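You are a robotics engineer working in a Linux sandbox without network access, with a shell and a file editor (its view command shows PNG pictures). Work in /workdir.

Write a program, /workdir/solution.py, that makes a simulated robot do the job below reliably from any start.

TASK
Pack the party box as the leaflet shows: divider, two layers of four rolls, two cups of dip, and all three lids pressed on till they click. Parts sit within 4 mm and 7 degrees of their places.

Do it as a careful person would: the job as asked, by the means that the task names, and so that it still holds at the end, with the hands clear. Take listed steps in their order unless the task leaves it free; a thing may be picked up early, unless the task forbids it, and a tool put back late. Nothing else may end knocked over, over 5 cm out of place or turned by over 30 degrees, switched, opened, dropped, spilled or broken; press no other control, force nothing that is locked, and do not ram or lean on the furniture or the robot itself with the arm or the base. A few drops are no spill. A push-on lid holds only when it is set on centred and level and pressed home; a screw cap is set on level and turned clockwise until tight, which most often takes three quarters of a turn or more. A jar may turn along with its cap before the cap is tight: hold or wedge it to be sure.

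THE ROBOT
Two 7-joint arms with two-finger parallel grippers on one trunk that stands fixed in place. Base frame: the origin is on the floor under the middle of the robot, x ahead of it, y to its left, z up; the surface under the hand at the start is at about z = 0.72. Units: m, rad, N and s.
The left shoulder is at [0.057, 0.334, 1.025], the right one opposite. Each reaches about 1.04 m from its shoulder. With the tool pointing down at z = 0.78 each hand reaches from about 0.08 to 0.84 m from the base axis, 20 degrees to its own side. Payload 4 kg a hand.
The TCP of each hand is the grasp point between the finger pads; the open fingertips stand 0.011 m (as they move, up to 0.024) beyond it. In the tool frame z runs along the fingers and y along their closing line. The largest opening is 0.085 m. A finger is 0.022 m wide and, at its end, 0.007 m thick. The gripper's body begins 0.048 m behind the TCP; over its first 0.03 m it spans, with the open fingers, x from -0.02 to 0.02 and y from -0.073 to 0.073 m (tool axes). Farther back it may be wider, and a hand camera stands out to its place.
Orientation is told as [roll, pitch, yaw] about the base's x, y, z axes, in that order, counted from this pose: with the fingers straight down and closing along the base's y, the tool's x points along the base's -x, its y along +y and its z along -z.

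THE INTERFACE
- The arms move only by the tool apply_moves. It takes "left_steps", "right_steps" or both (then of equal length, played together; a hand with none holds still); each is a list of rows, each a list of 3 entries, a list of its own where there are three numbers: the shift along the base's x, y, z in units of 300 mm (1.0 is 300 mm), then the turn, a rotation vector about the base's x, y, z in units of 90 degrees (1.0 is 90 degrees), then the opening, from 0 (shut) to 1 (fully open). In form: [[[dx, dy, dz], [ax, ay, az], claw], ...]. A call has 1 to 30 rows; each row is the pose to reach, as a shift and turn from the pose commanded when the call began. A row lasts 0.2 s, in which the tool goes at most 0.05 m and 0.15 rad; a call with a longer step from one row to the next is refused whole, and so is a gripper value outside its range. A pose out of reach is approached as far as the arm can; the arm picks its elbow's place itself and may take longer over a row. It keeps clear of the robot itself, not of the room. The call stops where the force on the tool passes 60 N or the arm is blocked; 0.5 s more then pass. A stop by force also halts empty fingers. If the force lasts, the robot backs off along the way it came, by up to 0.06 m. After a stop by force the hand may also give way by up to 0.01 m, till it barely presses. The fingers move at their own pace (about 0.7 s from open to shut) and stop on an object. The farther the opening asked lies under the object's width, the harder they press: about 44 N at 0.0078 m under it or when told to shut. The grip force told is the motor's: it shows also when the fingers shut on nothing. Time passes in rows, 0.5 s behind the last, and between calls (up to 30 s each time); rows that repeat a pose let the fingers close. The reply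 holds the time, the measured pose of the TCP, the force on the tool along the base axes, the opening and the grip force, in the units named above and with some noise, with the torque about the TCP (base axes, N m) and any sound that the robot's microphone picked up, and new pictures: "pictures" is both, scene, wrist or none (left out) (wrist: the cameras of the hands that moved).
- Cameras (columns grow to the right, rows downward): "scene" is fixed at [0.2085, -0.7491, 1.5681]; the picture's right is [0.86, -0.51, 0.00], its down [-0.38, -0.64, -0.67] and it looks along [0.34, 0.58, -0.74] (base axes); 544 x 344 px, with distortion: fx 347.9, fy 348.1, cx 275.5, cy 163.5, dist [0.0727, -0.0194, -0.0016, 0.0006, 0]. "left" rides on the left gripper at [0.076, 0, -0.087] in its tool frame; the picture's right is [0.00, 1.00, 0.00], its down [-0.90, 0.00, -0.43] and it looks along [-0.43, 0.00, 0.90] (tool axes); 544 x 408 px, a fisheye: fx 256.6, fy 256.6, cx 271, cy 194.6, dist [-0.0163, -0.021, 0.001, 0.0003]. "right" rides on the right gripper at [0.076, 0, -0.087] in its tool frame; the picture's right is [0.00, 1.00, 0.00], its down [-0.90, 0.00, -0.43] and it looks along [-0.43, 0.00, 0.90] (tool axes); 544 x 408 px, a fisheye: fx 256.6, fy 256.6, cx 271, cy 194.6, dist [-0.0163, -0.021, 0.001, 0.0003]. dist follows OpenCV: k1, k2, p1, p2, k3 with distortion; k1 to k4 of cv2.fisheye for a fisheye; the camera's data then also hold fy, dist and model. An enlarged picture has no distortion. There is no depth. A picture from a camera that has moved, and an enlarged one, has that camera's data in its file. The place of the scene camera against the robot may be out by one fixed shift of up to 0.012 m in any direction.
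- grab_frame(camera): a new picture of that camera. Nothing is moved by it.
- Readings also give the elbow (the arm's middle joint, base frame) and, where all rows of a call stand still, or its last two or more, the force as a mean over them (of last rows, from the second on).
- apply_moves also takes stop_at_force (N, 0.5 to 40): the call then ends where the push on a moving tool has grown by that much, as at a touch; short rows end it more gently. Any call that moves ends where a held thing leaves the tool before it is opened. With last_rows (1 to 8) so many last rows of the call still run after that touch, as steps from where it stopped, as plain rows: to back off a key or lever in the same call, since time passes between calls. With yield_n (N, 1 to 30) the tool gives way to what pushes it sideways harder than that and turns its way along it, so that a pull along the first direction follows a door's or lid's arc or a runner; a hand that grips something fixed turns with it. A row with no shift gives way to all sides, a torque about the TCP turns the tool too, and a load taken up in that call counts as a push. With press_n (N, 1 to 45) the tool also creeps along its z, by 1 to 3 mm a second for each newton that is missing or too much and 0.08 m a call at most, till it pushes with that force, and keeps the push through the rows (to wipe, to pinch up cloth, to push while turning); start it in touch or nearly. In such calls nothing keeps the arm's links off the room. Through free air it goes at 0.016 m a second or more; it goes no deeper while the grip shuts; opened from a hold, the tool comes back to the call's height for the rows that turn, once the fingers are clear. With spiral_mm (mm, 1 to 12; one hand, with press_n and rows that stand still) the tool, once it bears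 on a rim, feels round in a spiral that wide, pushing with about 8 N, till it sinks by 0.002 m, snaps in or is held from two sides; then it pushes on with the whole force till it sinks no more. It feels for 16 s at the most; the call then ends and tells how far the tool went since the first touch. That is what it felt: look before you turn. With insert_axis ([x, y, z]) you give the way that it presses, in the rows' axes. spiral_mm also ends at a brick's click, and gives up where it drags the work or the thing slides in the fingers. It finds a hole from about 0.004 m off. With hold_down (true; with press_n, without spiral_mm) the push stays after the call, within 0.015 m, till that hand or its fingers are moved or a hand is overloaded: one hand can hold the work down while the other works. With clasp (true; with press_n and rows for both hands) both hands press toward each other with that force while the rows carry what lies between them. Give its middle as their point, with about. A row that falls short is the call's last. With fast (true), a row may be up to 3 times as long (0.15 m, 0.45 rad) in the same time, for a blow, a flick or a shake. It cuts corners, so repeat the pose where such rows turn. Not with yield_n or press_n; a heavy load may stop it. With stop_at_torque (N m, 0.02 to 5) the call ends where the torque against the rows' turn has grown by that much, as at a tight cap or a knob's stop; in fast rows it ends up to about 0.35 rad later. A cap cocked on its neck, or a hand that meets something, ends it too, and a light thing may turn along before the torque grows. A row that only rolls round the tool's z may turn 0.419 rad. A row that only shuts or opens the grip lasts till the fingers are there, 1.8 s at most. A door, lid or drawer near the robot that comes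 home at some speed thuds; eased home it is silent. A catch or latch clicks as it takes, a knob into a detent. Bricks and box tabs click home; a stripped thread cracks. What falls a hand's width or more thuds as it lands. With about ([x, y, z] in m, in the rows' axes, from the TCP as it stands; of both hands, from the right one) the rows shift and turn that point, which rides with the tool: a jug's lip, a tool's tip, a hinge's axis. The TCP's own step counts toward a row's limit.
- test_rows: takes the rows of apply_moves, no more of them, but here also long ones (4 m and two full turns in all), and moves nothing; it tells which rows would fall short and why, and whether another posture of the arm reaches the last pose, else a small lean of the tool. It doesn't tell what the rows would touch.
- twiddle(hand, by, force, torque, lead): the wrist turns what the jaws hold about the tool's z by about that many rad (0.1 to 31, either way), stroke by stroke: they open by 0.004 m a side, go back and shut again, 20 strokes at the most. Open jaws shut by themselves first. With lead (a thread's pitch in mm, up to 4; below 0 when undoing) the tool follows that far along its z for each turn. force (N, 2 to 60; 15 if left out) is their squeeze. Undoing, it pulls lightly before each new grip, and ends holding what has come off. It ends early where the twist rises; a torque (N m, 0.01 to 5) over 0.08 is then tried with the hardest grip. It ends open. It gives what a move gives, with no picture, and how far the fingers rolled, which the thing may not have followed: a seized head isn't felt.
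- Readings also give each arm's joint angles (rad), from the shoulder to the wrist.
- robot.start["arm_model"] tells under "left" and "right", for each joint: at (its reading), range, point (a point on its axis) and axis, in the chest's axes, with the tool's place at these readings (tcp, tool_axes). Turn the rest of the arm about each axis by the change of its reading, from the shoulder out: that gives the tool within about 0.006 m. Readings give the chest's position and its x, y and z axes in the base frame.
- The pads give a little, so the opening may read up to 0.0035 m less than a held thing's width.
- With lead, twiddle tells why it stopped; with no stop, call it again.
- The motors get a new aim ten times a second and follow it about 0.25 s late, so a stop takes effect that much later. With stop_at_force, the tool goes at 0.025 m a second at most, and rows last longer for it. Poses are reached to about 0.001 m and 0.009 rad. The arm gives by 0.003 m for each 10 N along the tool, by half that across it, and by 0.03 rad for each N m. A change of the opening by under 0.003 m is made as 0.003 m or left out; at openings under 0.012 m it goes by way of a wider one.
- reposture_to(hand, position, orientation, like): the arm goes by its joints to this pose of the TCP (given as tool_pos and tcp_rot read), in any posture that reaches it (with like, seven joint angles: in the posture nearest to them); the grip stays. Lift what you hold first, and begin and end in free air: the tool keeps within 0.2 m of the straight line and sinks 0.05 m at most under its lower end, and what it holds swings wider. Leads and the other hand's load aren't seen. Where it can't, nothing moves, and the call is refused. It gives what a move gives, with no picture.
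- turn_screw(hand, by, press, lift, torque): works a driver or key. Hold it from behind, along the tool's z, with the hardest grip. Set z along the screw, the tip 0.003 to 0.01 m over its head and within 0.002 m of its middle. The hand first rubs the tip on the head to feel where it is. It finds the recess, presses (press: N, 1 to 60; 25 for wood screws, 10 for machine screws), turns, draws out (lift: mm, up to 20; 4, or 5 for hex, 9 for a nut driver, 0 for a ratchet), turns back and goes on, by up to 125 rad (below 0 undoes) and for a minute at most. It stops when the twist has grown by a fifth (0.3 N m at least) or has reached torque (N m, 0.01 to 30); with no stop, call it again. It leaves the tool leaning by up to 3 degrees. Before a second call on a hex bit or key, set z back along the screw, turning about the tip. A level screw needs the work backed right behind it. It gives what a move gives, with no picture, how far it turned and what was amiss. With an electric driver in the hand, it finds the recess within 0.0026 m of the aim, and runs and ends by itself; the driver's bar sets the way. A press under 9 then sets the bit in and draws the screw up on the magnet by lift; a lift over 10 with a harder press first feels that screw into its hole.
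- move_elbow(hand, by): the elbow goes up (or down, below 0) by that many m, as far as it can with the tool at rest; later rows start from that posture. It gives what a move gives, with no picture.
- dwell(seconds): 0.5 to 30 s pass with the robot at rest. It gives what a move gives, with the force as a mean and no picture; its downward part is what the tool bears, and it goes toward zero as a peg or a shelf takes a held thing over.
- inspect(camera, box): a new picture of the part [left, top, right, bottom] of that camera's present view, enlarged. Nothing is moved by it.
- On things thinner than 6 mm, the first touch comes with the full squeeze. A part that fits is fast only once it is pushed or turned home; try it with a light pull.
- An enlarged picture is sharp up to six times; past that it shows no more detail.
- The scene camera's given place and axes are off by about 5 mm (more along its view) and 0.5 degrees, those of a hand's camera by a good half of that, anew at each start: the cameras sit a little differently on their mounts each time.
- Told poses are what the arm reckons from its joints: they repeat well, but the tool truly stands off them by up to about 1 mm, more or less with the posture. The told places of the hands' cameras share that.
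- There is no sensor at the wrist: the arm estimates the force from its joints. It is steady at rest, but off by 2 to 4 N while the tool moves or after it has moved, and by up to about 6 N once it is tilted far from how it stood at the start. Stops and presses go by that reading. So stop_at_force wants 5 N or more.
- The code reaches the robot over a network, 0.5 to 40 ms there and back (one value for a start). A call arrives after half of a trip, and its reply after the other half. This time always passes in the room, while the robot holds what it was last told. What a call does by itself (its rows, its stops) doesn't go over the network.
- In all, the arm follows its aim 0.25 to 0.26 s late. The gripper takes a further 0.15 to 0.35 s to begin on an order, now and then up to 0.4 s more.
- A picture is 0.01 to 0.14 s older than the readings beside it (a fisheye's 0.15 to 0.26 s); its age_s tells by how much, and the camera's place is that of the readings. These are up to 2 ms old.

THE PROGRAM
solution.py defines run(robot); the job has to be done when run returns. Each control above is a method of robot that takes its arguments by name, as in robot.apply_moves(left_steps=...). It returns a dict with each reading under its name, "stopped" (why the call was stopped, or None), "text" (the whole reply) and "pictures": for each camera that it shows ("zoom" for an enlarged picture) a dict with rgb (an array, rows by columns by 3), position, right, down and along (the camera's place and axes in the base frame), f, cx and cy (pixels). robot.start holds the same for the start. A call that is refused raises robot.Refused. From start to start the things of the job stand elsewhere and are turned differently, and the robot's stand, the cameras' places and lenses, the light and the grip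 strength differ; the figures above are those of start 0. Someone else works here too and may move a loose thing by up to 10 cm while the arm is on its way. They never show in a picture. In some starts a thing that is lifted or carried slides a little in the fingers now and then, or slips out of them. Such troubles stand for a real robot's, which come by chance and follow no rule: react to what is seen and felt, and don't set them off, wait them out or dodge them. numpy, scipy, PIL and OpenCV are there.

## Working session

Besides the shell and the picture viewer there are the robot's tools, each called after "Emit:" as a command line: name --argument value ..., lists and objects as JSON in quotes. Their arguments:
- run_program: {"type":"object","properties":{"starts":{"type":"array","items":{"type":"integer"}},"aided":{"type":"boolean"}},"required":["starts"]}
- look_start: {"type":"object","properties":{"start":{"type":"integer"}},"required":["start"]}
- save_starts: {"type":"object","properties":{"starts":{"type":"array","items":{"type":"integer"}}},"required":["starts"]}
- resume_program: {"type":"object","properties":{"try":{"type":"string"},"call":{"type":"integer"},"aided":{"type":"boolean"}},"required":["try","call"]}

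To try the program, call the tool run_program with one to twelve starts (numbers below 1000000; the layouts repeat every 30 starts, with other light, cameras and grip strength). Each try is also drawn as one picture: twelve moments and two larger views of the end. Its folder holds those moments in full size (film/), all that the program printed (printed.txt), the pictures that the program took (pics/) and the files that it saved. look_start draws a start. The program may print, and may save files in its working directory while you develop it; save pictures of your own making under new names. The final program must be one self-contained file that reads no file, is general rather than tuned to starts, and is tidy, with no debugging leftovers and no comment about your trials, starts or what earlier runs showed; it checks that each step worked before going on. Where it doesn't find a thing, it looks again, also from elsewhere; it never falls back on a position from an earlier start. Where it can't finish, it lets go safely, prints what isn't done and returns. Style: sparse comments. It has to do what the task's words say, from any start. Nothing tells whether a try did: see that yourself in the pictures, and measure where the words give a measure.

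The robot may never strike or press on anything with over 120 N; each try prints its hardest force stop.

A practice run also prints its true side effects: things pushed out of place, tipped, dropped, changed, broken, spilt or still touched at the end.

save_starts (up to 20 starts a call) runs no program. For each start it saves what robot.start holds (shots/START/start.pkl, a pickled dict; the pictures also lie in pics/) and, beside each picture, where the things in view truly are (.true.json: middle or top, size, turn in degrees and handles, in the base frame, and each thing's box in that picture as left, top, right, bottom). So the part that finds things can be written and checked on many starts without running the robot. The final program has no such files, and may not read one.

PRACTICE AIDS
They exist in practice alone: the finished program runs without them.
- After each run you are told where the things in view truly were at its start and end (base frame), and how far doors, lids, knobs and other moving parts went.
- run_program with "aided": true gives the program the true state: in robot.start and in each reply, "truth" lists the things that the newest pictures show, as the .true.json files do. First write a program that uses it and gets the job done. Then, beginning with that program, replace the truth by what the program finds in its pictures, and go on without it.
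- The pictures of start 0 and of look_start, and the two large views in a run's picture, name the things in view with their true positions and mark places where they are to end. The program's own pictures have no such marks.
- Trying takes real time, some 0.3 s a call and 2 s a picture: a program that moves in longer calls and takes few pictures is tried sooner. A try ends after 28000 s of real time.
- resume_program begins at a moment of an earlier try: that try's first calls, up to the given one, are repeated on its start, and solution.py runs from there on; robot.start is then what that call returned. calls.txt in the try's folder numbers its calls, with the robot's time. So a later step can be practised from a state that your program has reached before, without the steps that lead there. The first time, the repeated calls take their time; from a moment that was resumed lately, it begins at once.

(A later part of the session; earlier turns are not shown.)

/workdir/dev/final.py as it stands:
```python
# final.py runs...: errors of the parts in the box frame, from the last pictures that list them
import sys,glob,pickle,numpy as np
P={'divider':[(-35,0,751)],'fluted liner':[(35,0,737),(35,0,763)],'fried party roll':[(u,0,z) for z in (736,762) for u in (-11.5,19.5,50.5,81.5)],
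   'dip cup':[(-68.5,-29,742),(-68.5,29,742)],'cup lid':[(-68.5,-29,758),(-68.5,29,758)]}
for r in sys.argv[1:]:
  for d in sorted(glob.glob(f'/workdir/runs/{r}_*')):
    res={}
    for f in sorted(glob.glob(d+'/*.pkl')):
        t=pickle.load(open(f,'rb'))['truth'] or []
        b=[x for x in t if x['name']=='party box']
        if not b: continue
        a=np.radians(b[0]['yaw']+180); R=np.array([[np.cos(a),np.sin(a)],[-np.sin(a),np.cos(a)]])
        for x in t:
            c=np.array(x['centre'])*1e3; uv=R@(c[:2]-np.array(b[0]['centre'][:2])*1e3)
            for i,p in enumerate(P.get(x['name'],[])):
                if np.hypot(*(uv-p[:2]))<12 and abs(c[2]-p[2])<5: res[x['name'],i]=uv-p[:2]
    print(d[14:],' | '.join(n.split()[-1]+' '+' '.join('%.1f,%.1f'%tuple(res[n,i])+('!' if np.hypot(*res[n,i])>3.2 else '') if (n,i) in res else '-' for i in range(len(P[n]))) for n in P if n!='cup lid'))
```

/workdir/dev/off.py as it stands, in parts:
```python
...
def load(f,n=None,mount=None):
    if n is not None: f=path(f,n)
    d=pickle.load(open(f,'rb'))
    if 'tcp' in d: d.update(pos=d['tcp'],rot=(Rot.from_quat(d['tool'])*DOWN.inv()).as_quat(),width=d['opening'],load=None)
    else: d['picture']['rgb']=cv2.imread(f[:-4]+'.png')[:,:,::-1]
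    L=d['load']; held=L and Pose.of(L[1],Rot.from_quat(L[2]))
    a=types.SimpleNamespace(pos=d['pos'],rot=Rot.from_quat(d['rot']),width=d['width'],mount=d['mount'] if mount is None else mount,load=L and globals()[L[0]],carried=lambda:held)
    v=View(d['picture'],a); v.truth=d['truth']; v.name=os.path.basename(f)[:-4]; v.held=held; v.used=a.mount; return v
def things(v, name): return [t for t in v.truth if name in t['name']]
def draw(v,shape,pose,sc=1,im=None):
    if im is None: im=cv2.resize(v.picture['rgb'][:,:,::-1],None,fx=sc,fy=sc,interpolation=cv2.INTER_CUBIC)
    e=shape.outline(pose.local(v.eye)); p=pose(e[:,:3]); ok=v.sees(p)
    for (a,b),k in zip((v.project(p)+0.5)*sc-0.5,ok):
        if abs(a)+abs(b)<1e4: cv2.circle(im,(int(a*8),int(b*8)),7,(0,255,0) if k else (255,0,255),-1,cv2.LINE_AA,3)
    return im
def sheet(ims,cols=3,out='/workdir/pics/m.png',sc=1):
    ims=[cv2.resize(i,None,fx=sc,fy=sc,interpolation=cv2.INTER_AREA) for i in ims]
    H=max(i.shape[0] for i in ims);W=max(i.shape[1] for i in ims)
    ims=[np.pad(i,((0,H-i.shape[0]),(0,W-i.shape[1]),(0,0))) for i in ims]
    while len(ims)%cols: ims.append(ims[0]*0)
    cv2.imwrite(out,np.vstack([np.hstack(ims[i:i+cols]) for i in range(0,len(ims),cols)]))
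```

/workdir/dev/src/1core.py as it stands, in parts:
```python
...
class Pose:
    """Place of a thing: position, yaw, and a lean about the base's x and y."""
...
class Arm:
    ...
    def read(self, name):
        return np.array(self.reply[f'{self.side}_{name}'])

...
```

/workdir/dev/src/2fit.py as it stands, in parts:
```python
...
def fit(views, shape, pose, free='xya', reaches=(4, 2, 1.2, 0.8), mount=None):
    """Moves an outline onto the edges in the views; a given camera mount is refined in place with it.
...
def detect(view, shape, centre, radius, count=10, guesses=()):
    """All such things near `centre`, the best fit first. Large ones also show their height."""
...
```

Emit:
run_program --starts '[53,54,55,56,57,58,59,60,61,62,64,50]' --aided true

```text
start 53: the program ran to its end; ended at 758 s after 601 calls; force stops 0; side effects: none; picture: runs/054_start53/film.png
truly, at the start (base frame, m): party box middle [0.517, -0.244, 0.751], turned -88.0 degrees; divider middle [0.455, -0.637, 0.751], turned -90.0 degrees; fluted liner middle [0.618, -0.445, 0.737], turned -90.0 degrees; fried party roll middle [0.617, 0.175, 0.734], turned 0.0 degrees; fried party roll middle [0.617, 0.12, 0.734], turned 0.0 degrees; fried party roll middle [0.617, 0.065, 0.734], turned 0.0 degrees; fried party roll middle [0.617, 0.01, 0.734], turned 0.0 degrees; fluted liner middle [0.618, -0.595, 0.737], turned -90.0 degrees; fried party roll middle [0.51, 0.175, 0.734], turned 0.0 degrees; fried party roll middle [0.51, 0.12, 0.734], turned 0.0 degrees; fried party roll middle [0.51, 0.065, 0.734], turned 0.0 degrees; fried party roll middle [0.51, 0.01, 0.734], turned 0.0 degrees; dip cup middle [0.418, 0.169, 0.742], turned -90.0 degrees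; dip cup middle [0.418, 0.096, 0.742], turned -90.0 degrees; cup lid middle [0.418, 0.023, 0.728], turned -90.0 degrees; cup lid middle [0.418, -0.05, 0.728], turned -90.0 degrees
truly, at the end (base frame, m): party box middle [0.52, -0.243, 0.751], turned -88.0 degrees; divider middle [0.521, -0.278, 0.751], turned -88.0 degrees; fluted liner middle [0.519, -0.208, 0.763], turned -88.0 degrees; fried party roll middle [0.522, -0.254, 0.762], turned 2.0 degrees; fried party roll middle [0.517, -0.162, 0.762], turned 3.0 degrees; fluted liner middle [0.518, -0.207, 0.737], turned -88.0 degrees; fried party roll middle [0.518, -0.194, 0.762], turned 2.0 degrees; fried party roll middle [0.519, -0.224, 0.762], turned 2.0 degrees; dip cup middle [0.492, -0.312, 0.742], turned -80.0 degrees; dip cup middle [0.553, -0.31, 0.742], turned -53.0 degrees; cup lid middle [0.492, -0.312, 0.758], turned -42.0 degrees; cup lid middle [0.553, -0.31, 0.758], turned -31.0 degrees; party box lid middle [0.52, -0.243, 0.789], turned -88.0 degrees
The box is packed and all three lids clicked.

start 54: the program ran to its end; ended at 758 s after 610 calls; force stops 0; side effects: none; picture: runs/054_start54/film.png
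truly, at the start (base frame, m): party box middle [0.43, -0.15, 0.751], turned -90.0 degrees; divider middle [0.355, -0.537, 0.751], turned -90.0 degrees; fluted liner middle [0.518, -0.345, 0.737], turned -90.0 degrees; fried party roll middle [0.517, 0.275, 0.734], turned 0.0 degrees; fried party roll middle [0.517, 0.22, 0.734], turned 0.0 degrees; fried party roll middle [0.517, 0.165, 0.734], turned 0.0 degrees; fried party roll middle [0.517, 0.11, 0.734], turned 0.0 degrees; fluted liner middle [0.518, -0.495, 0.737], turned -90.0 degrees; fried party roll middle [0.41, 0.275, 0.734], turned 0.0 degrees; fried party roll middle [0.41, 0.22, 0.734], turned 0.0 degrees; fried party roll middle [0.41, 0.165, 0.734], turned 0.0 degrees; fried party roll middle [0.41, 0.11, 0.734], turned 0.0 degrees; dip cup middle [0.318, 0.269, 0.742], turned -90.0 degrees; dip cup middle [0.318, 0.196, 0.742], turned -90.0 degrees; cup lid middle [0.318, 0.123, 0.728], turned -90.0 degrees; cup lid middle [0.318, 0.05, 0.728], turned -90.0 degrees
truly, at the end (base frame, m): party box middle [0.432, -0.15, 0.751], turned -90.0 degrees; divider middle [0.431, -0.185, 0.751], turned -90.0 degrees; fluted liner middle [0.433, -0.115, 0.763], turned -90.0 degrees; fried party roll middle [0.43, -0.162, 0.762], turned 0.0 degrees; fried party roll middle [0.431, -0.071, 0.762], turned 0.0 degrees; fluted liner middle [0.43, -0.115, 0.737], turned -90.0 degrees; fried party roll middle [0.432, -0.1, 0.762], turned 0.0 degrees; fried party roll middle [0.432, -0.131, 0.762], turned 2.0 degrees; dip cup middle [0.403, -0.218, 0.742], turned -39.0 degrees; dip cup middle [0.462, -0.217, 0.742], turned -135.0 degrees; cup lid middle [0.462, -0.217, 0.758], turned -59.0 degrees; cup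 lid middle [0.403, -0.218, 0.758], turned -32.0 degrees; party box lid middle [0.432, -0.15, 0.789], turned -90.0 degrees
The box is packed and all three lids clicked.

start 55: the program ran to its end; ended at 792 s after 618 calls; force stops 0; side effects: none; picture: runs/054_start55/film.png
truly, at the start (base frame, m): party box middle [0.518, -0.088, 0.751], turned -81.0 degrees; divider middle [0.455, -0.487, 0.751], turned -90.0 degrees; fluted liner middle [0.618, -0.295, 0.737], turned -90.0 degrees; fried party roll middle [0.617, 0.325, 0.734], turned 0.0 degrees; fried party roll middle [0.617, 0.27, 0.734], turned 0.0 degrees; fried party roll middle [0.617, 0.215, 0.734], turned 0.0 degrees; fried party roll middle [0.617, 0.16, 0.734], turned 0.0 degrees; fluted liner middle [0.618, -0.445, 0.737], turned -90.0 degrees; fried party roll middle [0.51, 0.325, 0.734], turned 0.0 degrees; fried party roll middle [0.51, 0.27, 0.734], turned 0.0 degrees; fried party roll middle [0.51, 0.215, 0.734], turned 0.0 degrees; fried party roll middle [0.51, 0.16, 0.734], turned 0.0 degrees; dip cup middle [0.418, 0.319, 0.742], turned -90.0 degrees; dip cup middle [0.418, 0.246, 0.742], turned -90.0 degrees; cup lid middle [0.418, 0.173, 0.728], turned -90.0 degrees; cup lid middle [0.418, 0.1, 0.728], turned -90.0 degrees
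truly, at the end (base frame, m): party box middle [0.522, -0.088, 0.751], turned -81.0 degrees; divider middle [0.528, -0.122, 0.751], turned -81.0 degrees; fluted liner middle [0.518, -0.053, 0.737], turned -81.0 degrees; fried party roll middle [0.524, -0.099, 0.762], turned 10.0 degrees; fried party roll middle [0.514, -0.041, 0.762], turned 10.0 degrees; fluted liner middle [0.516, -0.055, 0.763], turned -80.0 degrees; fried party roll middle [0.508, -0.007, 0.762], turned 10.0 degrees; fried party roll middle [0.519, -0.072, 0.762], turned 10.0 degrees; dip cup middle [0.563, -0.149, 0.742], turned -81.0 degrees; dip cup middle [0.504, -0.16, 0.742], turned -46.0 degrees; cup lid middle [0.563, -0.149, 0.758], turned -47.0 degrees; cup lid middle [0.504, -0.16, 0.758], turned -22.0 degrees; party box lid middle [0.522, -0.088, 0.789], turned -81.0 degrees
The box is packed and all three lids clicked.

start 56: the program ran to its end; ended at 763 s after 607 calls; force stops 0; side effects: none; picture: runs/054_start56/film.png
truly, at the start (base frame, m): party box middle [0.535, -0.28, 0.751], turned -90.0 degrees; divider middle [0.455, -0.687, 0.751], turned -90.0 degrees; fluted liner middle [0.618, -0.495, 0.737], turned -90.0 degrees; fried party roll middle [0.617, 0.125, 0.734], turned 0.0 degrees; fried party roll middle [0.617, 0.07, 0.734], turned 0.0 degrees; fried party roll middle [0.617, 0.015, 0.734], turned 0.0 degrees; fried party roll middle [0.617, -0.04, 0.734], turned 0.0 degrees; fluted liner middle [0.618, -0.645, 0.737], turned -90.0 degrees; fried party roll middle [0.51, 0.125, 0.734], turned 0.0 degrees; fried party roll middle [0.51, 0.07, 0.734], turned 0.0 degrees; fried party roll middle [0.51, 0.015, 0.734], turned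 0.0 degrees; fried party roll middle [0.51, -0.04, 0.734], turned 0.0 degrees; dip cup middle [0.418, 0.119, 0.742], turned -90.0 degrees; dip cup middle [0.418, 0.046, 0.742], turned -90.0 degrees; cup lid middle [0.418, -0.027, 0.728], turned -90.0 degrees; cup lid middle [0.418, -0.1, 0.728], turned -90.0 degrees
truly, at the end (base frame, m): party box middle [0.539, -0.28, 0.751], turned -90.0 degrees; divider middle [0.54, -0.315, 0.751], turned -90.0 degrees; fluted liner middle [0.538, -0.245, 0.763], turned -89.0 degrees; fried party roll middle [0.54, -0.291, 0.762], turned 0.0 degrees; fried party roll middle [0.539, -0.229, 0.762], turned -1.0 degrees; fried party roll middle [0.54, -0.291, 0.736], turned 0.0 degrees; fried party roll middle [0.538, -0.229, 0.736], turned 0.0 degrees; fluted liner middle [0.538, -0.245, 0.737], turned -90.0 degrees; fried party roll middle [0.539, -0.199, 0.762], turned 0.0 degrees; fried party roll middle [0.539, -0.262, 0.762], turned -1.0 degrees; fried party roll middle [0.539, -0.196, 0.736], turned 0.0 degrees; fried party roll middle [0.538, -0.26, 0.736], turned 1.0 degrees; dip cup middle [0.57, -0.349, 0.742], turned -137.0 degrees; dip cup middle [0.511, -0.348, 0.742], turned -56.0 degrees; cup lid middle [0.511, -0.348, 0.758], turned -45.0 degrees; cup lid middle [0.57, -0.349, 0.758], turned -36.0 degrees
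The box is packed and all three lids clicked.

start 57: the program ran to its end; ended at 760 s after 610 calls; force stops 0; side effects: none; picture: runs/054_start57/film.png
truly, at the start (base frame, m): party box middle [0.43, -0.089, 0.751], turned -90.0 degrees; divider middle [0.355, -0.487, 0.751], turned -90.0 degrees; fluted liner middle [0.518, -0.295, 0.737], turned -90.0 degrees; fried party roll middle [0.503, 0.32, 0.734], turned 2.0 degrees; fried party roll middle [0.505, 0.265, 0.734], turned 2.0 degrees; fried party roll middle [0.506, 0.21, 0.734], turned 2.0 degrees; fried party roll middle [0.508, 0.155, 0.734], turned 2.0 degrees; fluted liner middle [0.518, -0.445, 0.737], turned -90.0 degrees; fried party roll middle [0.396, 0.317, 0.734], turned 2.0 degrees; fried party roll middle [0.398, 0.262, 0.734], turned 2.0 degrees; fried party roll middle [0.399, 0.207, 0.734], turned 2.0 degrees; fried party roll middle [0.401, 0.152, 0.734], turned 2.0 degrees; dip cup middle [0.304, 0.308, 0.742], turned -88.0 degrees; dip cup middle [0.306, 0.235, 0.742], turned -88.0 degrees; cup lid middle [0.309, 0.162, 0.728], turned -88.0 degrees; cup lid middle [0.311, 0.089, 0.728], turned -88.0 degrees
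truly, at the end (base frame, m): party box middle [0.432, -0.088, 0.751], turned -90.0 degrees; divider middle [0.432, -0.123, 0.751], turned -90.0 degrees; fluted liner middle [0.434, -0.053, 0.763], turned -90.0 degrees; fried party roll middle [0.432, -0.1, 0.762], turned 0.0 degrees; fried party roll middle [0.434, -0.039, 0.762], turned 0.0 degrees; fried party roll middle [0.432, -0.07, 0.762], turned 0.0 degrees; fried party roll middle [0.432, -0.007, 0.762], turned 0.0 degrees; dip cup middle [0.403, -0.157, 0.742], turned -55.0 degrees; dip cup middle [0.461, -0.156, 0.742], turned -133.0 degrees; cup lid middle [0.461, -0.156, 0.758], turned -123.0 degrees; cup lid middle [0.403, -0.157, 0.758], turned -30.0 degrees; party box lid middle [0.432, -0.088, 0.789], turned -90.0 degrees
The box is packed and all three lids clicked.

start 58: the program ran to its end; ended at 734 s after 593 calls; force stops 0; side effects: none; picture: runs/054_start58/film.png
truly, at the start (base frame, m): party box middle [0.535, -0.18, 0.751], turned -90.0 degrees; divider middle [0.461, -0.575, 0.751], turned -88.0 degrees; fluted liner middle [0.617, -0.376, 0.737], turned -88.0 degrees; fried party roll middle [0.614, 0.235, 0.734], turned 1.0 degrees; fried party roll middle [0.615, 0.18, 0.734], turned 1.0 degrees; fried party roll middle [0.615, 0.125, 0.734], turned 1.0 degrees; fried party roll middle [0.616, 0.07, 0.734], turned 1.0 degrees; fluted liner middle [0.622, -0.526, 0.737], turned -88.0 degrees; fried party roll middle [0.507, 0.234, 0.734], turned 1.0 degrees; fried party roll middle [0.508, 0.179, 0.734], turned 1.0 degrees; fried party roll middle [0.508, 0.124, 0.734], turned 1.0 degrees; fried party roll middle [0.509, 0.069, 0.734], turned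 1.0 degrees; dip cup middle [0.415, 0.227, 0.742], turned -89.0 degrees; dip cup middle [0.416, 0.154, 0.742], turned -89.0 degrees; cup lid middle [0.417, 0.081, 0.728], turned -89.0 degrees; cup lid middle [0.418, 0.008, 0.728], turned -89.0 degrees
truly, at the end (base frame, m): party box middle [0.537, -0.18, 0.751], turned -90.0 degrees; divider middle [0.537, -0.215, 0.751], turned -90.0 degrees; fluted liner middle [0.536, -0.145, 0.737], turned -90.0 degrees; fried party roll middle [0.537, -0.191, 0.762], turned 1.0 degrees; fried party roll middle [0.537, -0.13, 0.762], turned 0.0 degrees; fried party roll middle [0.54, -0.16, 0.762], turned 0.0 degrees; fluted liner middle [0.536, -0.144, 0.763], turned -90.0 degrees; fried party roll middle [0.536, -0.099, 0.762], turned 1.0 degrees; dip cup middle [0.508, -0.249, 0.742], turned -57.0 degrees; dip cup middle [0.567, -0.247, 0.742], turned -134.0 degrees; cup lid middle [0.508, -0.249, 0.758], turned -44.0 degrees; cup lid middle [0.567, -0.247, 0.758], turned -44.0 degrees; party box lid middle [0.537, -0.18, 0.789], turned -90.0 degrees
The box is packed and all three lids clicked.

start 59: the program ran to its end; ended at 779 s after 616 calls; force stops 0; side effects: none; picture: runs/054_start59/film.png
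truly, at the start (base frame, m): party box middle [0.384, -0.278, 0.751], turned -93.0 degrees; divider middle [0.305, -0.687, 0.751], turned -90.0 degrees; fluted liner middle [0.468, -0.495, 0.737], turned -90.0 degrees; fried party roll middle [0.467, 0.125, 0.734], turned 0.0 degrees; fried party roll middle [0.467, 0.07, 0.734], turned 0.0 degrees; fried party roll middle [0.467, 0.015, 0.734], turned 0.0 degrees; fried party roll middle [0.467, -0.04, 0.734], turned 0.0 degrees; fluted liner middle [0.468, -0.645, 0.737], turned -90.0 degrees; fried party roll middle [0.36, 0.125, 0.734], turned 0.0 degrees; fried party roll middle [0.36, 0.07, 0.734], turned 0.0 degrees; fried party roll middle [0.36, 0.015, 0.734], turned 0.0 degrees; fried party roll middle [0.36, -0.04, 0.734], turned 0.0 degrees; dip cup middle [0.268, 0.119, 0.742], turned -90.0 degrees; dip cup middle [0.268, 0.046, 0.742], turned -90.0 degrees; cup lid middle [0.268, -0.027, 0.728], turned -90.0 degrees; cup lid middle [0.268, -0.1, 0.728], turned -90.0 degrees
truly, at the end (base frame, m): party box middle [0.386, -0.278, 0.751], turned -93.0 degrees; divider middle [0.385, -0.313, 0.751], turned -93.0 degrees; fluted liner middle [0.388, -0.243, 0.737], turned -93.0 degrees; fried party roll middle [0.386, -0.29, 0.762], turned -3.0 degrees; fried party roll middle [0.39, -0.228, 0.762], turned -3.0 degrees; fried party roll middle [0.386, -0.292, 0.736], turned -3.0 degrees; fried party roll middle [0.39, -0.228, 0.736], turned -3.0 degrees; fluted liner middle [0.388, -0.244, 0.763], turned -93.0 degrees; fried party roll middle [0.391, -0.198, 0.762], turned -3.0 degrees; fried party roll middle [0.386, -0.26, 0.762], turned -3.0 degrees; fried party roll middle [0.392, -0.195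, 0.736], turned -3.0 degrees; fried party roll middle [0.385, -0.258, 0.736], turned -4.0 degrees; dip cup middle [0.354, -0.345, 0.742], turned -93.0 degrees; dip cup middle [0.413, -0.348, 0.742], turned -81.0 degrees; cup lid middle [0.413, -0.348, 0.758], turned -46.0 degrees; cup lid middle [0.354, -0.345, 0.758], turned -47.0 degrees
The box is packed and all three lids clicked.

start 60: the program ran to its end; ended at 764 s after 593 calls; force stops 0; side effects: none; picture: runs/054_start60/film.png
truly, at the start (base frame, m): party box middle [0.577, -0.145, 0.751], turned -84.0 degrees; divider middle [0.505, -0.537, 0.751], turned -90.0 degrees; fluted liner middle [0.668, -0.345, 0.737], turned -90.0 degrees; fried party roll middle [0.667, 0.275, 0.734], turned 0.0 degrees; fried party roll middle [0.667, 0.22, 0.734], turned 0.0 degrees; fried party roll middle [0.667, 0.165, 0.734], turned 0.0 degrees; fried party roll middle [0.667, 0.11, 0.734], turned 0.0 degrees; fluted liner middle [0.668, -0.495, 0.737], turned -90.0 degrees; fried party roll middle [0.56, 0.275, 0.734], turned 0.0 degrees; fried party roll middle [0.56, 0.22, 0.734], turned 0.0 degrees; fried party roll middle [0.56, 0.165, 0.734], turned 0.0 degrees; fried party roll middle [0.56, 0.11, 0.734], turned 0.0 degrees; dip cup middle [0.468, 0.269, 0.742], turned -90.0 degrees; dip cup middle [0.468, 0.196, 0.742], turned -90.0 degrees; cup lid middle [0.468, 0.123, 0.728], turned -90.0 degrees; cup lid middle [0.468, 0.05, 0.728], turned -90.0 degrees
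truly, at the end (base frame, m): party box middle [0.58, -0.143, 0.751], turned -83.0 degrees; divider middle [0.585, -0.178, 0.751], turned -83.0 degrees; fluted liner middle [0.577, -0.109, 0.737], turned -83.0 degrees; fried party roll middle [0.583, -0.154, 0.762], turned 7.0 degrees; fried party roll middle [0.573, -0.095, 0.762], turned 7.0 degrees; fluted liner middle [0.576, -0.108, 0.763], turned -83.0 degrees; fried party roll middle [0.571, -0.063, 0.762], turned 7.0 degrees; fried party roll middle [0.577, -0.125, 0.762], turned 6.0 degrees; dip cup middle [0.561, -0.215, 0.742], turned -128.0 degrees; dip cup middle [0.619, -0.208, 0.742], turned -38.0 degrees; cup lid middle [0.561, -0.215, 0.758], turned -37.0 degrees; cup lid middle [0.619, -0.208, 0.758], turned -25.0 degrees; party box lid middle [0.58, -0.143, 0.789], turned -83.0 degrees
The box is packed and all three lids clicked.

start 61: the program ran to its end; ended at 398 s after 294 calls; force stops 0; side effects: none; picture: runs/054_start61/film.png
truly, at the start (base frame, m): party box middle [0.435, -0.28, 0.751], turned -90.0 degrees; divider middle [0.357, -0.677, 0.751], turned -90.0 degrees; fluted liner middle [0.521, -0.486, 0.737], turned -90.0 degrees; fried party roll middle [0.518, 0.125, 0.734], turned -2.0 degrees; fried party roll middle [0.516, 0.07, 0.734], turned -2.0 degrees; fried party roll middle [0.515, 0.015, 0.734], turned -2.0 degrees; fried party roll middle [0.513, -0.04, 0.734], turned -2.0 degrees; fluted liner middle [0.52, -0.636, 0.737], turned -90.0 degrees; fried party roll middle [0.411, 0.128, 0.734], turned -2.0 degrees; fried party roll middle [0.409, 0.073, 0.734], turned -2.0 degrees; fried party roll middle [0.408, 0.018, 0.734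], turned -2.0 degrees; fried party roll middle [0.406, -0.037, 0.734], turned -2.0 degrees; dip cup middle [0.319, 0.125, 0.742], turned -92.0 degrees; dip cup middle [0.317, 0.052, 0.742], turned -92.0 degrees; cup lid middle [0.314, -0.021, 0.728], turned -92.0 degrees; cup lid middle [0.312, -0.094, 0.728], turned -92.0 degrees
truly, at the end (base frame, m): party box middle [0.436, -0.28, 0.751], turned -90.0 degrees; divider middle [0.435, -0.315, 0.751], turned -90.0 degrees; fluted liner middle [0.436, -0.244, 0.737], turned -90.0 degrees; fried party roll middle [0.518, 0.125, 0.734], turned -2.0 degrees; fried party roll middle [0.516, 0.07, 0.734], turned -2.0 degrees; fried party roll middle [0.437, -0.292, 0.736], turned 0.0 degrees; fried party roll middle [0.437, -0.229, 0.736], turned 0.0 degrees; fluted liner middle [0.52, -0.577, 0.737], turned -91.0 degrees; fried party roll middle [0.411, 0.128, 0.734], turned -2.0 degrees; fried party roll middle [0.409, 0.073, 0.734], turned -2.0 degrees; fried party roll middle [0.436, -0.198, 0.736], turned 0.0 degrees; fried party roll middle [0.437, -0.259, 0.736], turned 2.0 degrees; dip cup middle [0.319, 0.125, 0.742], turned -92.0 degrees; dip cup middle [0.317, 0.052, 0.742], turned -92.0 degrees; cup lid middle [0.314, -0.021, 0.728], turned -92.0 degrees; cup lid middle [0.312, -0.094, 0.728], turned -92.0 degrees
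Stopped: the liner does not go in. Not done: liner 2, roll 1 of layer 2, roll 2 of layer 2, roll 3 of layer 2, roll 4 of layer 2, cup 1, cup 2, cup lid 1, cup lid 2, box lid

start 62: the program ran to its end; ended at 802 s after 645 calls; force stops 0; side effects: none; picture: runs/054_start62/film.png
truly, at the start (base frame, m): party box middle [0.435, -0.13, 0.751], turned -90.0 degrees; divider middle [0.355, -0.537, 0.751], turned -90.0 degrees; fluted liner middle [0.518, -0.345, 0.737], turned -90.0 degrees; fried party roll middle [0.519, 0.276, 0.734], turned -1.0 degrees; fried party roll middle [0.518, 0.221, 0.734], turned -1.0 degrees; fried party roll middle [0.517, 0.166, 0.734], turned -1.0 degrees; fried party roll middle [0.515, 0.111, 0.734], turned -1.0 degrees; fluted liner middle [0.518, -0.495, 0.737], turned -90.0 degrees; fried party roll middle [0.412, 0.279, 0.734], turned -1.0 degrees; fried party roll middle [0.411, 0.224, 0.734], turned -1.0 degrees; fried party roll middle [0.41, 0.169, 0.734], turned -1.0 degrees; fried party roll middle [0.408, 0.114, 0.734], turned -1.0 degrees; dip cup middle [0.32, 0.275, 0.742], turned -91.0 degrees; dip cup middle [0.318, 0.202, 0.742], turned -91.0 degrees; cup lid middle [0.317, 0.129, 0.728], turned -91.0 degrees; cup lid middle [0.315, 0.056, 0.728], turned -91.0 degrees
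truly, at the end (base frame, m): party box middle [0.439, -0.13, 0.751], turned -89.0 degrees; divider middle [0.439, -0.165, 0.751], turned -90.0 degrees; fluted liner middle [0.437, -0.095, 0.763], turned -90.0 degrees; fried party roll middle [0.44, -0.142, 0.762], turned 1.0 degrees; fried party roll middle [0.437, -0.08, 0.762], turned 1.0 degrees; fluted liner middle [0.441, -0.094, 0.737], turned -89.0 degrees; fried party roll middle [0.438, -0.046, 0.762], turned 0.0 degrees; fried party roll middle [0.439, -0.111, 0.762], turned 0.0 degrees; dip cup middle [0.411, -0.198, 0.742], turned -91.0 degrees; dip cup middle [0.469, -0.198, 0.742], turned -47.0 degrees; cup lid middle [0.469, -0.198, 0.758], turned -57.0 degrees; cup lid middle [0.411, -0.198, 0.758], turned -32.0 degrees; party box lid middle [0.439, -0.13, 0.789], turned -89.0 degrees
The box is packed and all three lids clicked.

start 64: the program ran to its end; ended at 774 s after 610 calls; force stops 0; side effects: none; picture: runs/054_start64/film.png
truly, at the start (base frame, m): party box middle [0.522, -0.181, 0.751], turned -94.0 degrees; divider middle [0.455, -0.587, 0.751], turned -90.0 degrees; fluted liner middle [0.618, -0.395, 0.737], turned -90.0 degrees; fried party roll middle [0.601, 0.216, 0.734], turned 2.0 degrees; fried party roll middle [0.603, 0.161, 0.734], turned 2.0 degrees; fried party roll middle [0.605, 0.106, 0.734], turned 2.0 degrees; fried party roll middle [0.607, 0.051, 0.734], turned 2.0 degrees; fluted liner middle [0.618, -0.545, 0.737], turned -90.0 degrees; fried party roll middle [0.494, 0.212, 0.734], turned 2.0 degrees; fried party roll middle [0.496, 0.157, 0.734], turned 2.0 degrees; fried party roll middle [0.498, 0.102, 0.734], turned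 2.0 degrees; fried party roll middle [0.5, 0.047, 0.734], turned 2.0 degrees; dip cup middle [0.402, 0.203, 0.742], turned -88.0 degrees; dip cup middle [0.405, 0.13, 0.742], turned -88.0 degrees; cup lid middle [0.408, 0.057, 0.728], turned -88.0 degrees; cup lid middle [0.41, -0.016, 0.728], turned -88.0 degrees
truly, at the end (base frame, m): party box middle [0.525, -0.179, 0.751], turned -94.0 degrees; divider middle [0.523, -0.214, 0.751], turned -94.0 degrees; fluted liner middle [0.53, -0.144, 0.763], turned -94.0 degrees; fried party roll middle [0.525, -0.191, 0.762], turned -4.0 degrees; fried party roll middle [0.529, -0.099, 0.762], turned -4.0 degrees; fried party roll middle [0.528, -0.128, 0.762], turned -4.0 degrees; fluted liner middle [0.525, -0.145, 0.737], turned -94.0 degrees; fried party roll middle [0.527, -0.16, 0.762], turned -3.0 degrees; dip cup middle [0.492, -0.245, 0.742], turned -81.0 degrees; dip cup middle [0.55, -0.249, 0.742], turned -136.0 degrees; cup lid middle [0.492, -0.245, 0.758], turned -47.0 degrees; cup lid middle [0.55, -0.249, 0.758], turned -33.0 degrees; party box lid middle [0.525, -0.179, 0.789], turned -94.0 degrees
The box is packed and all three lids clicked.

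start 50: the program ran to its end; ended at 791 s after 628 calls; force stops 0; side effects: none; picture: runs/054_start50/film.png
truly, at the start (base frame, m): party box middle [0.535, -0.23, 0.751], turned -90.0 degrees; divider middle [0.444, -0.623, 0.751], turned -94.0 degrees; fluted liner middle [0.619, -0.442, 0.737], turned -94.0 degrees; fried party roll middle [0.617, 0.175, 0.734], turned 0.0 degrees; fried party roll middle [0.617, 0.12, 0.734], turned 0.0 degrees; fried party roll middle [0.617, 0.065, 0.734], turned 0.0 degrees; fried party roll middle [0.617, 0.01, 0.734], turned 0.0 degrees; fluted liner middle [0.61, -0.591, 0.737], turned -94.0 degrees; fried party roll middle [0.51, 0.175, 0.734], turned 0.0 degrees; fried party roll middle [0.51, 0.12, 0.734], turned 0.0 degrees; fried party roll middle [0.51, 0.065, 0.734], turned 0.0 degrees; fried party roll middle [0.51, 0.01, 0.734], turned 0.0 degrees; dip cup middle [0.418, 0.169, 0.742], turned -90.0 degrees; dip cup middle [0.418, 0.096, 0.742], turned -90.0 degrees; cup lid middle [0.418, 0.023, 0.728], turned -90.0 degrees; cup lid middle [0.418, -0.05, 0.728], turned -90.0 degrees
truly, at the end (base frame, m): party box middle [0.537, -0.23, 0.751], turned -90.0 degrees; divider middle [0.538, -0.264, 0.751], turned -90.0 degrees; fluted liner middle [0.538, -0.195, 0.737], turned -90.0 degrees; fried party roll middle [0.538, -0.24, 0.762], turned 0.0 degrees; fried party roll middle [0.537, -0.148, 0.762], turned 0.0 degrees; fluted liner middle [0.536, -0.196, 0.763], turned -90.0 degrees; fried party roll middle [0.535, -0.178, 0.762], turned 0.0 degrees; fried party roll middle [0.537, -0.211, 0.762], turned 0.0 degrees; dip cup middle [0.506, -0.298, 0.742], turned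 -135.0 degrees; dip cup middle [0.566, -0.298, 0.742], turned -55.0 degrees; cup lid middle [0.566, -0.298, 0.758], turned -45.0 degrees; cup lid middle [0.506, -0.298, 0.758], turned -30.0 degrees; party box lid middle [0.537, -0.23, 0.789], turned -90.0 degrees
The box is packed and all three lids clicked.
```

```bash
cd /workdir; cut -c1-170 runs/054_start61/log.txt | tail -32; python dev/final.py 054 | cut -c1-200; for d in runs/054_*; do echo $d tries $(grep -c "  try" $d/log.txt) snaps $(grep -c "HEARD.*\(snap\|click\)" $d/log.txt) slips $(grep -c SLIP $d/log.txt) miss $(grep -c MISSING $d/log.txt) nudges $(grep -c nudge $d/log.txt) $(grep "CHECK box lid" $d/log.txt | tail -1 | cut -c18-120); done
```

```text
039 CHECK roll [ 82.3   0.1 -46. ] -0.4 1.0 true (82 0 -46 a0 t72)
039 == roll 4 of layer 1 272.2
041   top 0.7
041 near roll [514.5 15.8 734.0 a178.3 s1.00] [ 0.1 -0.2  0. ] pitch 0
041 grip 0.0195 0.4
042   lay [ -7.2  -0.3 -21.6]
043 CHECK roll [-12.2   0.  -46. ] 0.0 1.0 true (-13 -1 -46 a0 t36)
043 == liner 2 311.1
045   top 0.0
045 near liner [520.6 -638.3 750.0 a179.6 s0.78] [-0.3 -2.4 -0.8] pitch 0
045 grip 0.0043 33.5
046 held liner [-0.3 -0.3 -0.4] [ 3.4 -0.7  0.5] 0.57
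047 held liner [ 0.1 -0.   0.4] [ 0.6 -0.4  0.1] 0.54
047 STOP stopped in row 7 (right hand): the force on the tool changed by as much as was asked; the commanded pose now l
047 lowered 26.0 [0.  0.9 3.8] True
048 held liner [-0.4 -0.   0.3] [-0.1 -0.4  0.1] 0.56
049 held liner [-0.4  0.2  1.1] [ 1.4 -0.2  0.2] 0.59
049 STOP stopped in row 6 (right hand): the force on the tool changed by as much as was asked; the commanded pose now l
049 lowered 27.4 [-0.6  0.1  2.8] True
050 held liner [ 1.5 -0.7 -7.2] [-7.4  0.9 -0.8] 0.62
051 held liner [-1.1 -0.1  5. ] [ 4.5 -0.3  0.3] 0.66
051 STOP stopped in row 5 (right hand): the force on the tool changed by as much as was asked; the commanded pose now l
051 lowered 28.4 [-0.9  0.7  3.8] True
052 held liner [ 0.4  0.2 -1.3] [-1.2 -0.1 -0. ] 0.54
053 held liner [-0.  -0.2 -0.8] [-1.6  0.3 -0.3] 0.59
053 STOP stopped in row 6 (right hand): the force on the tool changed by as much as was asked; the commanded pose now l
053 lowered 28.2 [0.5 0.3 4.3] True
054 held liner [ 0.7  0.4 -2.9] [-2.2  0.4 -0.2] 0.61
055 held liner [-1.  -0.4  4.6] [4.2 0.1 0.2] 0.65
055 STOP stopped in row 5 (right hand): the force on the tool changed by as much as was asked; the commanded pose now l
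055 lowered 29.4 [-0.5  1.   2.4] True
055 lowered -1.5 [-0.2  0.5  1. ] False
054_start50 divider 1.0,-1.0 | liner 0.0,-1.0 -1.0,1.0 | roll 1.5,2.0 -1.5,2.0 0.5,1.0 2.5,1.0 1.5,-1.0 -0.5,0.0 1.5,2.0 0.5,0.0 | cup 0.5,-0.0 0.5,2.0
054_start53 divider -0.0,0.2 | liner 1.0,0.7 0.0,-0.2 | roll -1.5,-0.5 0.6,2.3 -0.5,0.3 0.6,0.1 0.4,-1.6 -0.5,0.3 -1.5,0.3 -0.4,0.2 | cup 0.4,-1.6 0.5,1.4
054_start54 divider 0.0,1.0 | liner 0.0,2.0 0.0,-1.0 | roll -0.5,-1.0 0.5,-1.0 -0.5,0.0 -1.5,1.0 -0.5,2.0 -0.5,0.0 -0.5,0.0 -2.5,1.0 | cup 1.5,-1.0 0.5,-0.0
054_start55 divider 0.5,-0.6 | liner 0.2,-1.5 -1.5,0.8 | roll 1.3,-0.4 1.0,1.8 -0.9,0.2 -1.6,-0.5 0.3,-0.3 -3.2,0.5! -2.8,0.5 0.7,1.2 | cup 1.8,-2.0 0.2,0.0
054_start56 divider 0.0,-1.0 | liner 0.0,1.0 0.0,1.0 | roll 0.5,-1.0 0.5,1.0 0.5,1.0 2.5,0.0 0.5,-1.0 -1.5,0.0 0.5,0.0 -0.5,0.0 | cup -0.5,-2.0 0.5,-1.0
054_start57 divider 0.0,-0.0 | liner -1.0,0.0 0.0,-2.0 | roll -2.5,-1.0 -1.5,1.0 -0.5,-1.0 -0.5,-1.0 -0.5,-0.0 -1.5,0.0 -1.5,-2.0 -0.5,0.0 | cup 0.5,-0.0 -0.5,-0.0
054_start58 divider 0.0,-0.0 | liner 0.0,1.0 1.0,1.0 | roll -2.5,-0.0 -0.5,0.0 0.5,-1.0 1.5,0.0 0.5,-0.0 0.5,-3.0 -0.5,0.0 -0.5,1.0 | cup 1.5,-1.0 -0.5,-0.0
054_start59 divider -0.0,-0.8 | liner 0.1,-0.2 -0.9,-0.2 | roll -2.5,-0.7 0.4,2.0 -0.4,-1.4 1.7,-1.6 -0.5,-0.6 -1.5,0.9 -0.4,-1.4 -1.3,-0.8 | cup 0.0,-1.6 -0.1,-0.6
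054_start60 divider -0.3,-0.7 | liner -0.9,-1.2 0.2,-0.3 | roll 1.5,0.2 -0.3,0.7 -0.1,-0.1 -0.0,-0.9 0.2,-1.6 -1.3,0.8 -2.0,1.1 -1.0,-0.8 | cup -0.8,-1.8 -0.6,-1.4
054_start61 divider 0.0,1.0 | liner 1.0,0.0 - | roll -0.5,-0.0 1.5,-1.0 0.5,-1.0 0.5,0.0 - - - - | cup - -
054_start62 divider 0.0,0.6 | liner 1.0,-2.6 0.0,1.4 | roll -0.5,-0.8 -0.5,0.7 -0.5,-0.9 1.5,-0.4 -0.5,-0.8 -0.5,-0.3 -0.5,1.1 2.5,-0.5 | cup -0.0,0.2 1.0,0.2
054_start64 divider -0.1,-0.4 | liner -1.1,2.4 0.3,-2.5 | roll 0.4,1.2 0.7,-1.6 -1.5,1.4 -3.3,0.5! -0.5,-0.8 -0.4,-0.7 0.6,0.6 -1.4,1.6 | cup 0.4,-0.8 0.4,-0.7
runs/054_start50 tries 1 snaps 3 slips 0 miss 0 nudges 5 [ 0.5 -0.8 17.1] [-0.3 -0. 0. ] 1.0 true
runs/054_start53 tries 2 snaps 3 slips 1 miss 0 nudges 2 [ 0.3 -1.3 17.2] [-0.2 0. 0. ] 1.0 true
runs/054_start54 tries 1 snaps 3 slips 1 miss 0 nudges 2 [ 0.2 -0.5 17. ] [0.1 0. 0. ] 0.98 true
runs/054_start55 tries 1 snaps 3 slips 1 miss 0 nudges 4 [-0.2 -2.2 17.4] [0. 0.1 0. ] 1.0 true
runs/054_start56 tries 1 snaps 3 slips 0 miss 0 nudges 2 [-0.1 -1.9 17.1] [ 0. -0. 0.] 0.99 true
runs/054_start57 tries 1 snaps 3 slips 0 miss 0 nudges 1 [-0.3 -0.4 17.1] [-0.1 0.2 0. ] 1.0 true (0 0 7 a0 t0)
runs/054_start58 tries 6 snaps 3 slips 1 miss 0 nudges 1 [ 0.5 -1.4 16.9] [0.1 0.5 0. ] 1.0 true
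runs/054_start59 tries 1 snaps 3 slips 1 miss 0 nudges 0 [ 0.1 -0.5 17.2] [-0.3 0. 0. ] 0.99 true
runs/054_start60 tries 1 snaps 3 slips 0 miss 0 nudges 3 [ 0.1 -1.3 17.1] [-0.1 -0. 0. ] 1.0 true
runs/054_start61 tries 1 snaps 0 slips 0 miss 0 nudges 0
runs/054_start62 tries 5 snaps 3 slips 1 miss 0 nudges 4 [-0.1 -0.8 16.9] [-0.2 -0. 0. ] 1.0 true
runs/054_start64 tries 1 snaps 3 slips 1 miss 0 nudges 3 [ 1. -1.4 16.9] [-0.1 0.3 0. ] 0.98 true
```

```bash
cd /workdir; cat > /tmp/a.py <<'P'
exec(open('/workdir/dev/off.py').read())
g=lambda r,n: glob.glob(f'/workdir/runs/{r}/{n:03d}[lr]*.pkl')[0]
ims=[]
for n in (44,45,46,47):
    v=load(g('054_start61',n))
    print(n,[(t['centre'],t['yaw']) for t in things(v,'liner')])
    p=v.held or fit([v],Liner,Pose([0.5206,-0.637,0.75],np.pi),'xya',(4,2,1.2))
    print(p,p.shown, detect(v,Liner,p.at,0.17) if n<46 else '')
    ims.append(draw(v,Liner,p,1.3))
sheet(ims,2)
P
python /tmp/a.py; grep -h "near liner" runs/04[5-9]_*/log.txt runs/05*/log.txt | sed 's/.* s\([01]\.[0-9]*\)\].*/\1/' | sort | uniq -c | xargs; grep -h "held liner" runs/04[5-9]_*/log.txt runs/05*/log.txt | awk '{print $NF}' | sort | uniq -c | xargs
```

```text
44 [([0.436, -0.244, 0.737], -90.0), ([0.52, -0.636, 0.737], -90.0)]
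[520.86 -635.85 750.00 a179.73 s0.95] 1.0 [[520.86 -635.85 750.01 a-0.27 s0.95]]
45 [([0.436, -0.244, 0.737], -90.0), ([0.52, -0.577, 0.737], -90.0)]
[520.56 -638.26 750.00 a179.60 s0.78] 0.7154471544715447 [[520.95 -576.23 750.11 a-0.38 s0.99]]
46 [([0.436, -0.244, 0.737], -90.0), ([0.389, -0.219, 0.863], -90.0)]
[390.18 -280.34 879.80 a-179.97 l0.2,-0.1 s0.00] 0.0 
47 [([0.436, -0.244, 0.737], -90.0), ([0.435, -0.184, 0.8], -90.0)]
[436.16 -244.87 813.04 a-179.58 l-0.0,0.2 s0.00] 0.0 
1 0.19 1 0.30 1 0.45 1 0.78 1 0.88 4 0.89 2 0.90 3 0.91 2 0.92 3 0.93 9 0.94 6 0.95 2 0.96 11 0.97 9 0.98 12 0.99 10 1.00
2 0.54 1 0.56 1 0.57 2 0.59 1 0.61 1 0.62 1 0.65 1 0.66 1 0.67 1 0.68 3 0.7 2 0.72 1 0.73 3 0.74 2 0.75 2 0.76 1 0.77 1 0.78 1 0.79 1 0.82 1 0.87 1 0.93
```

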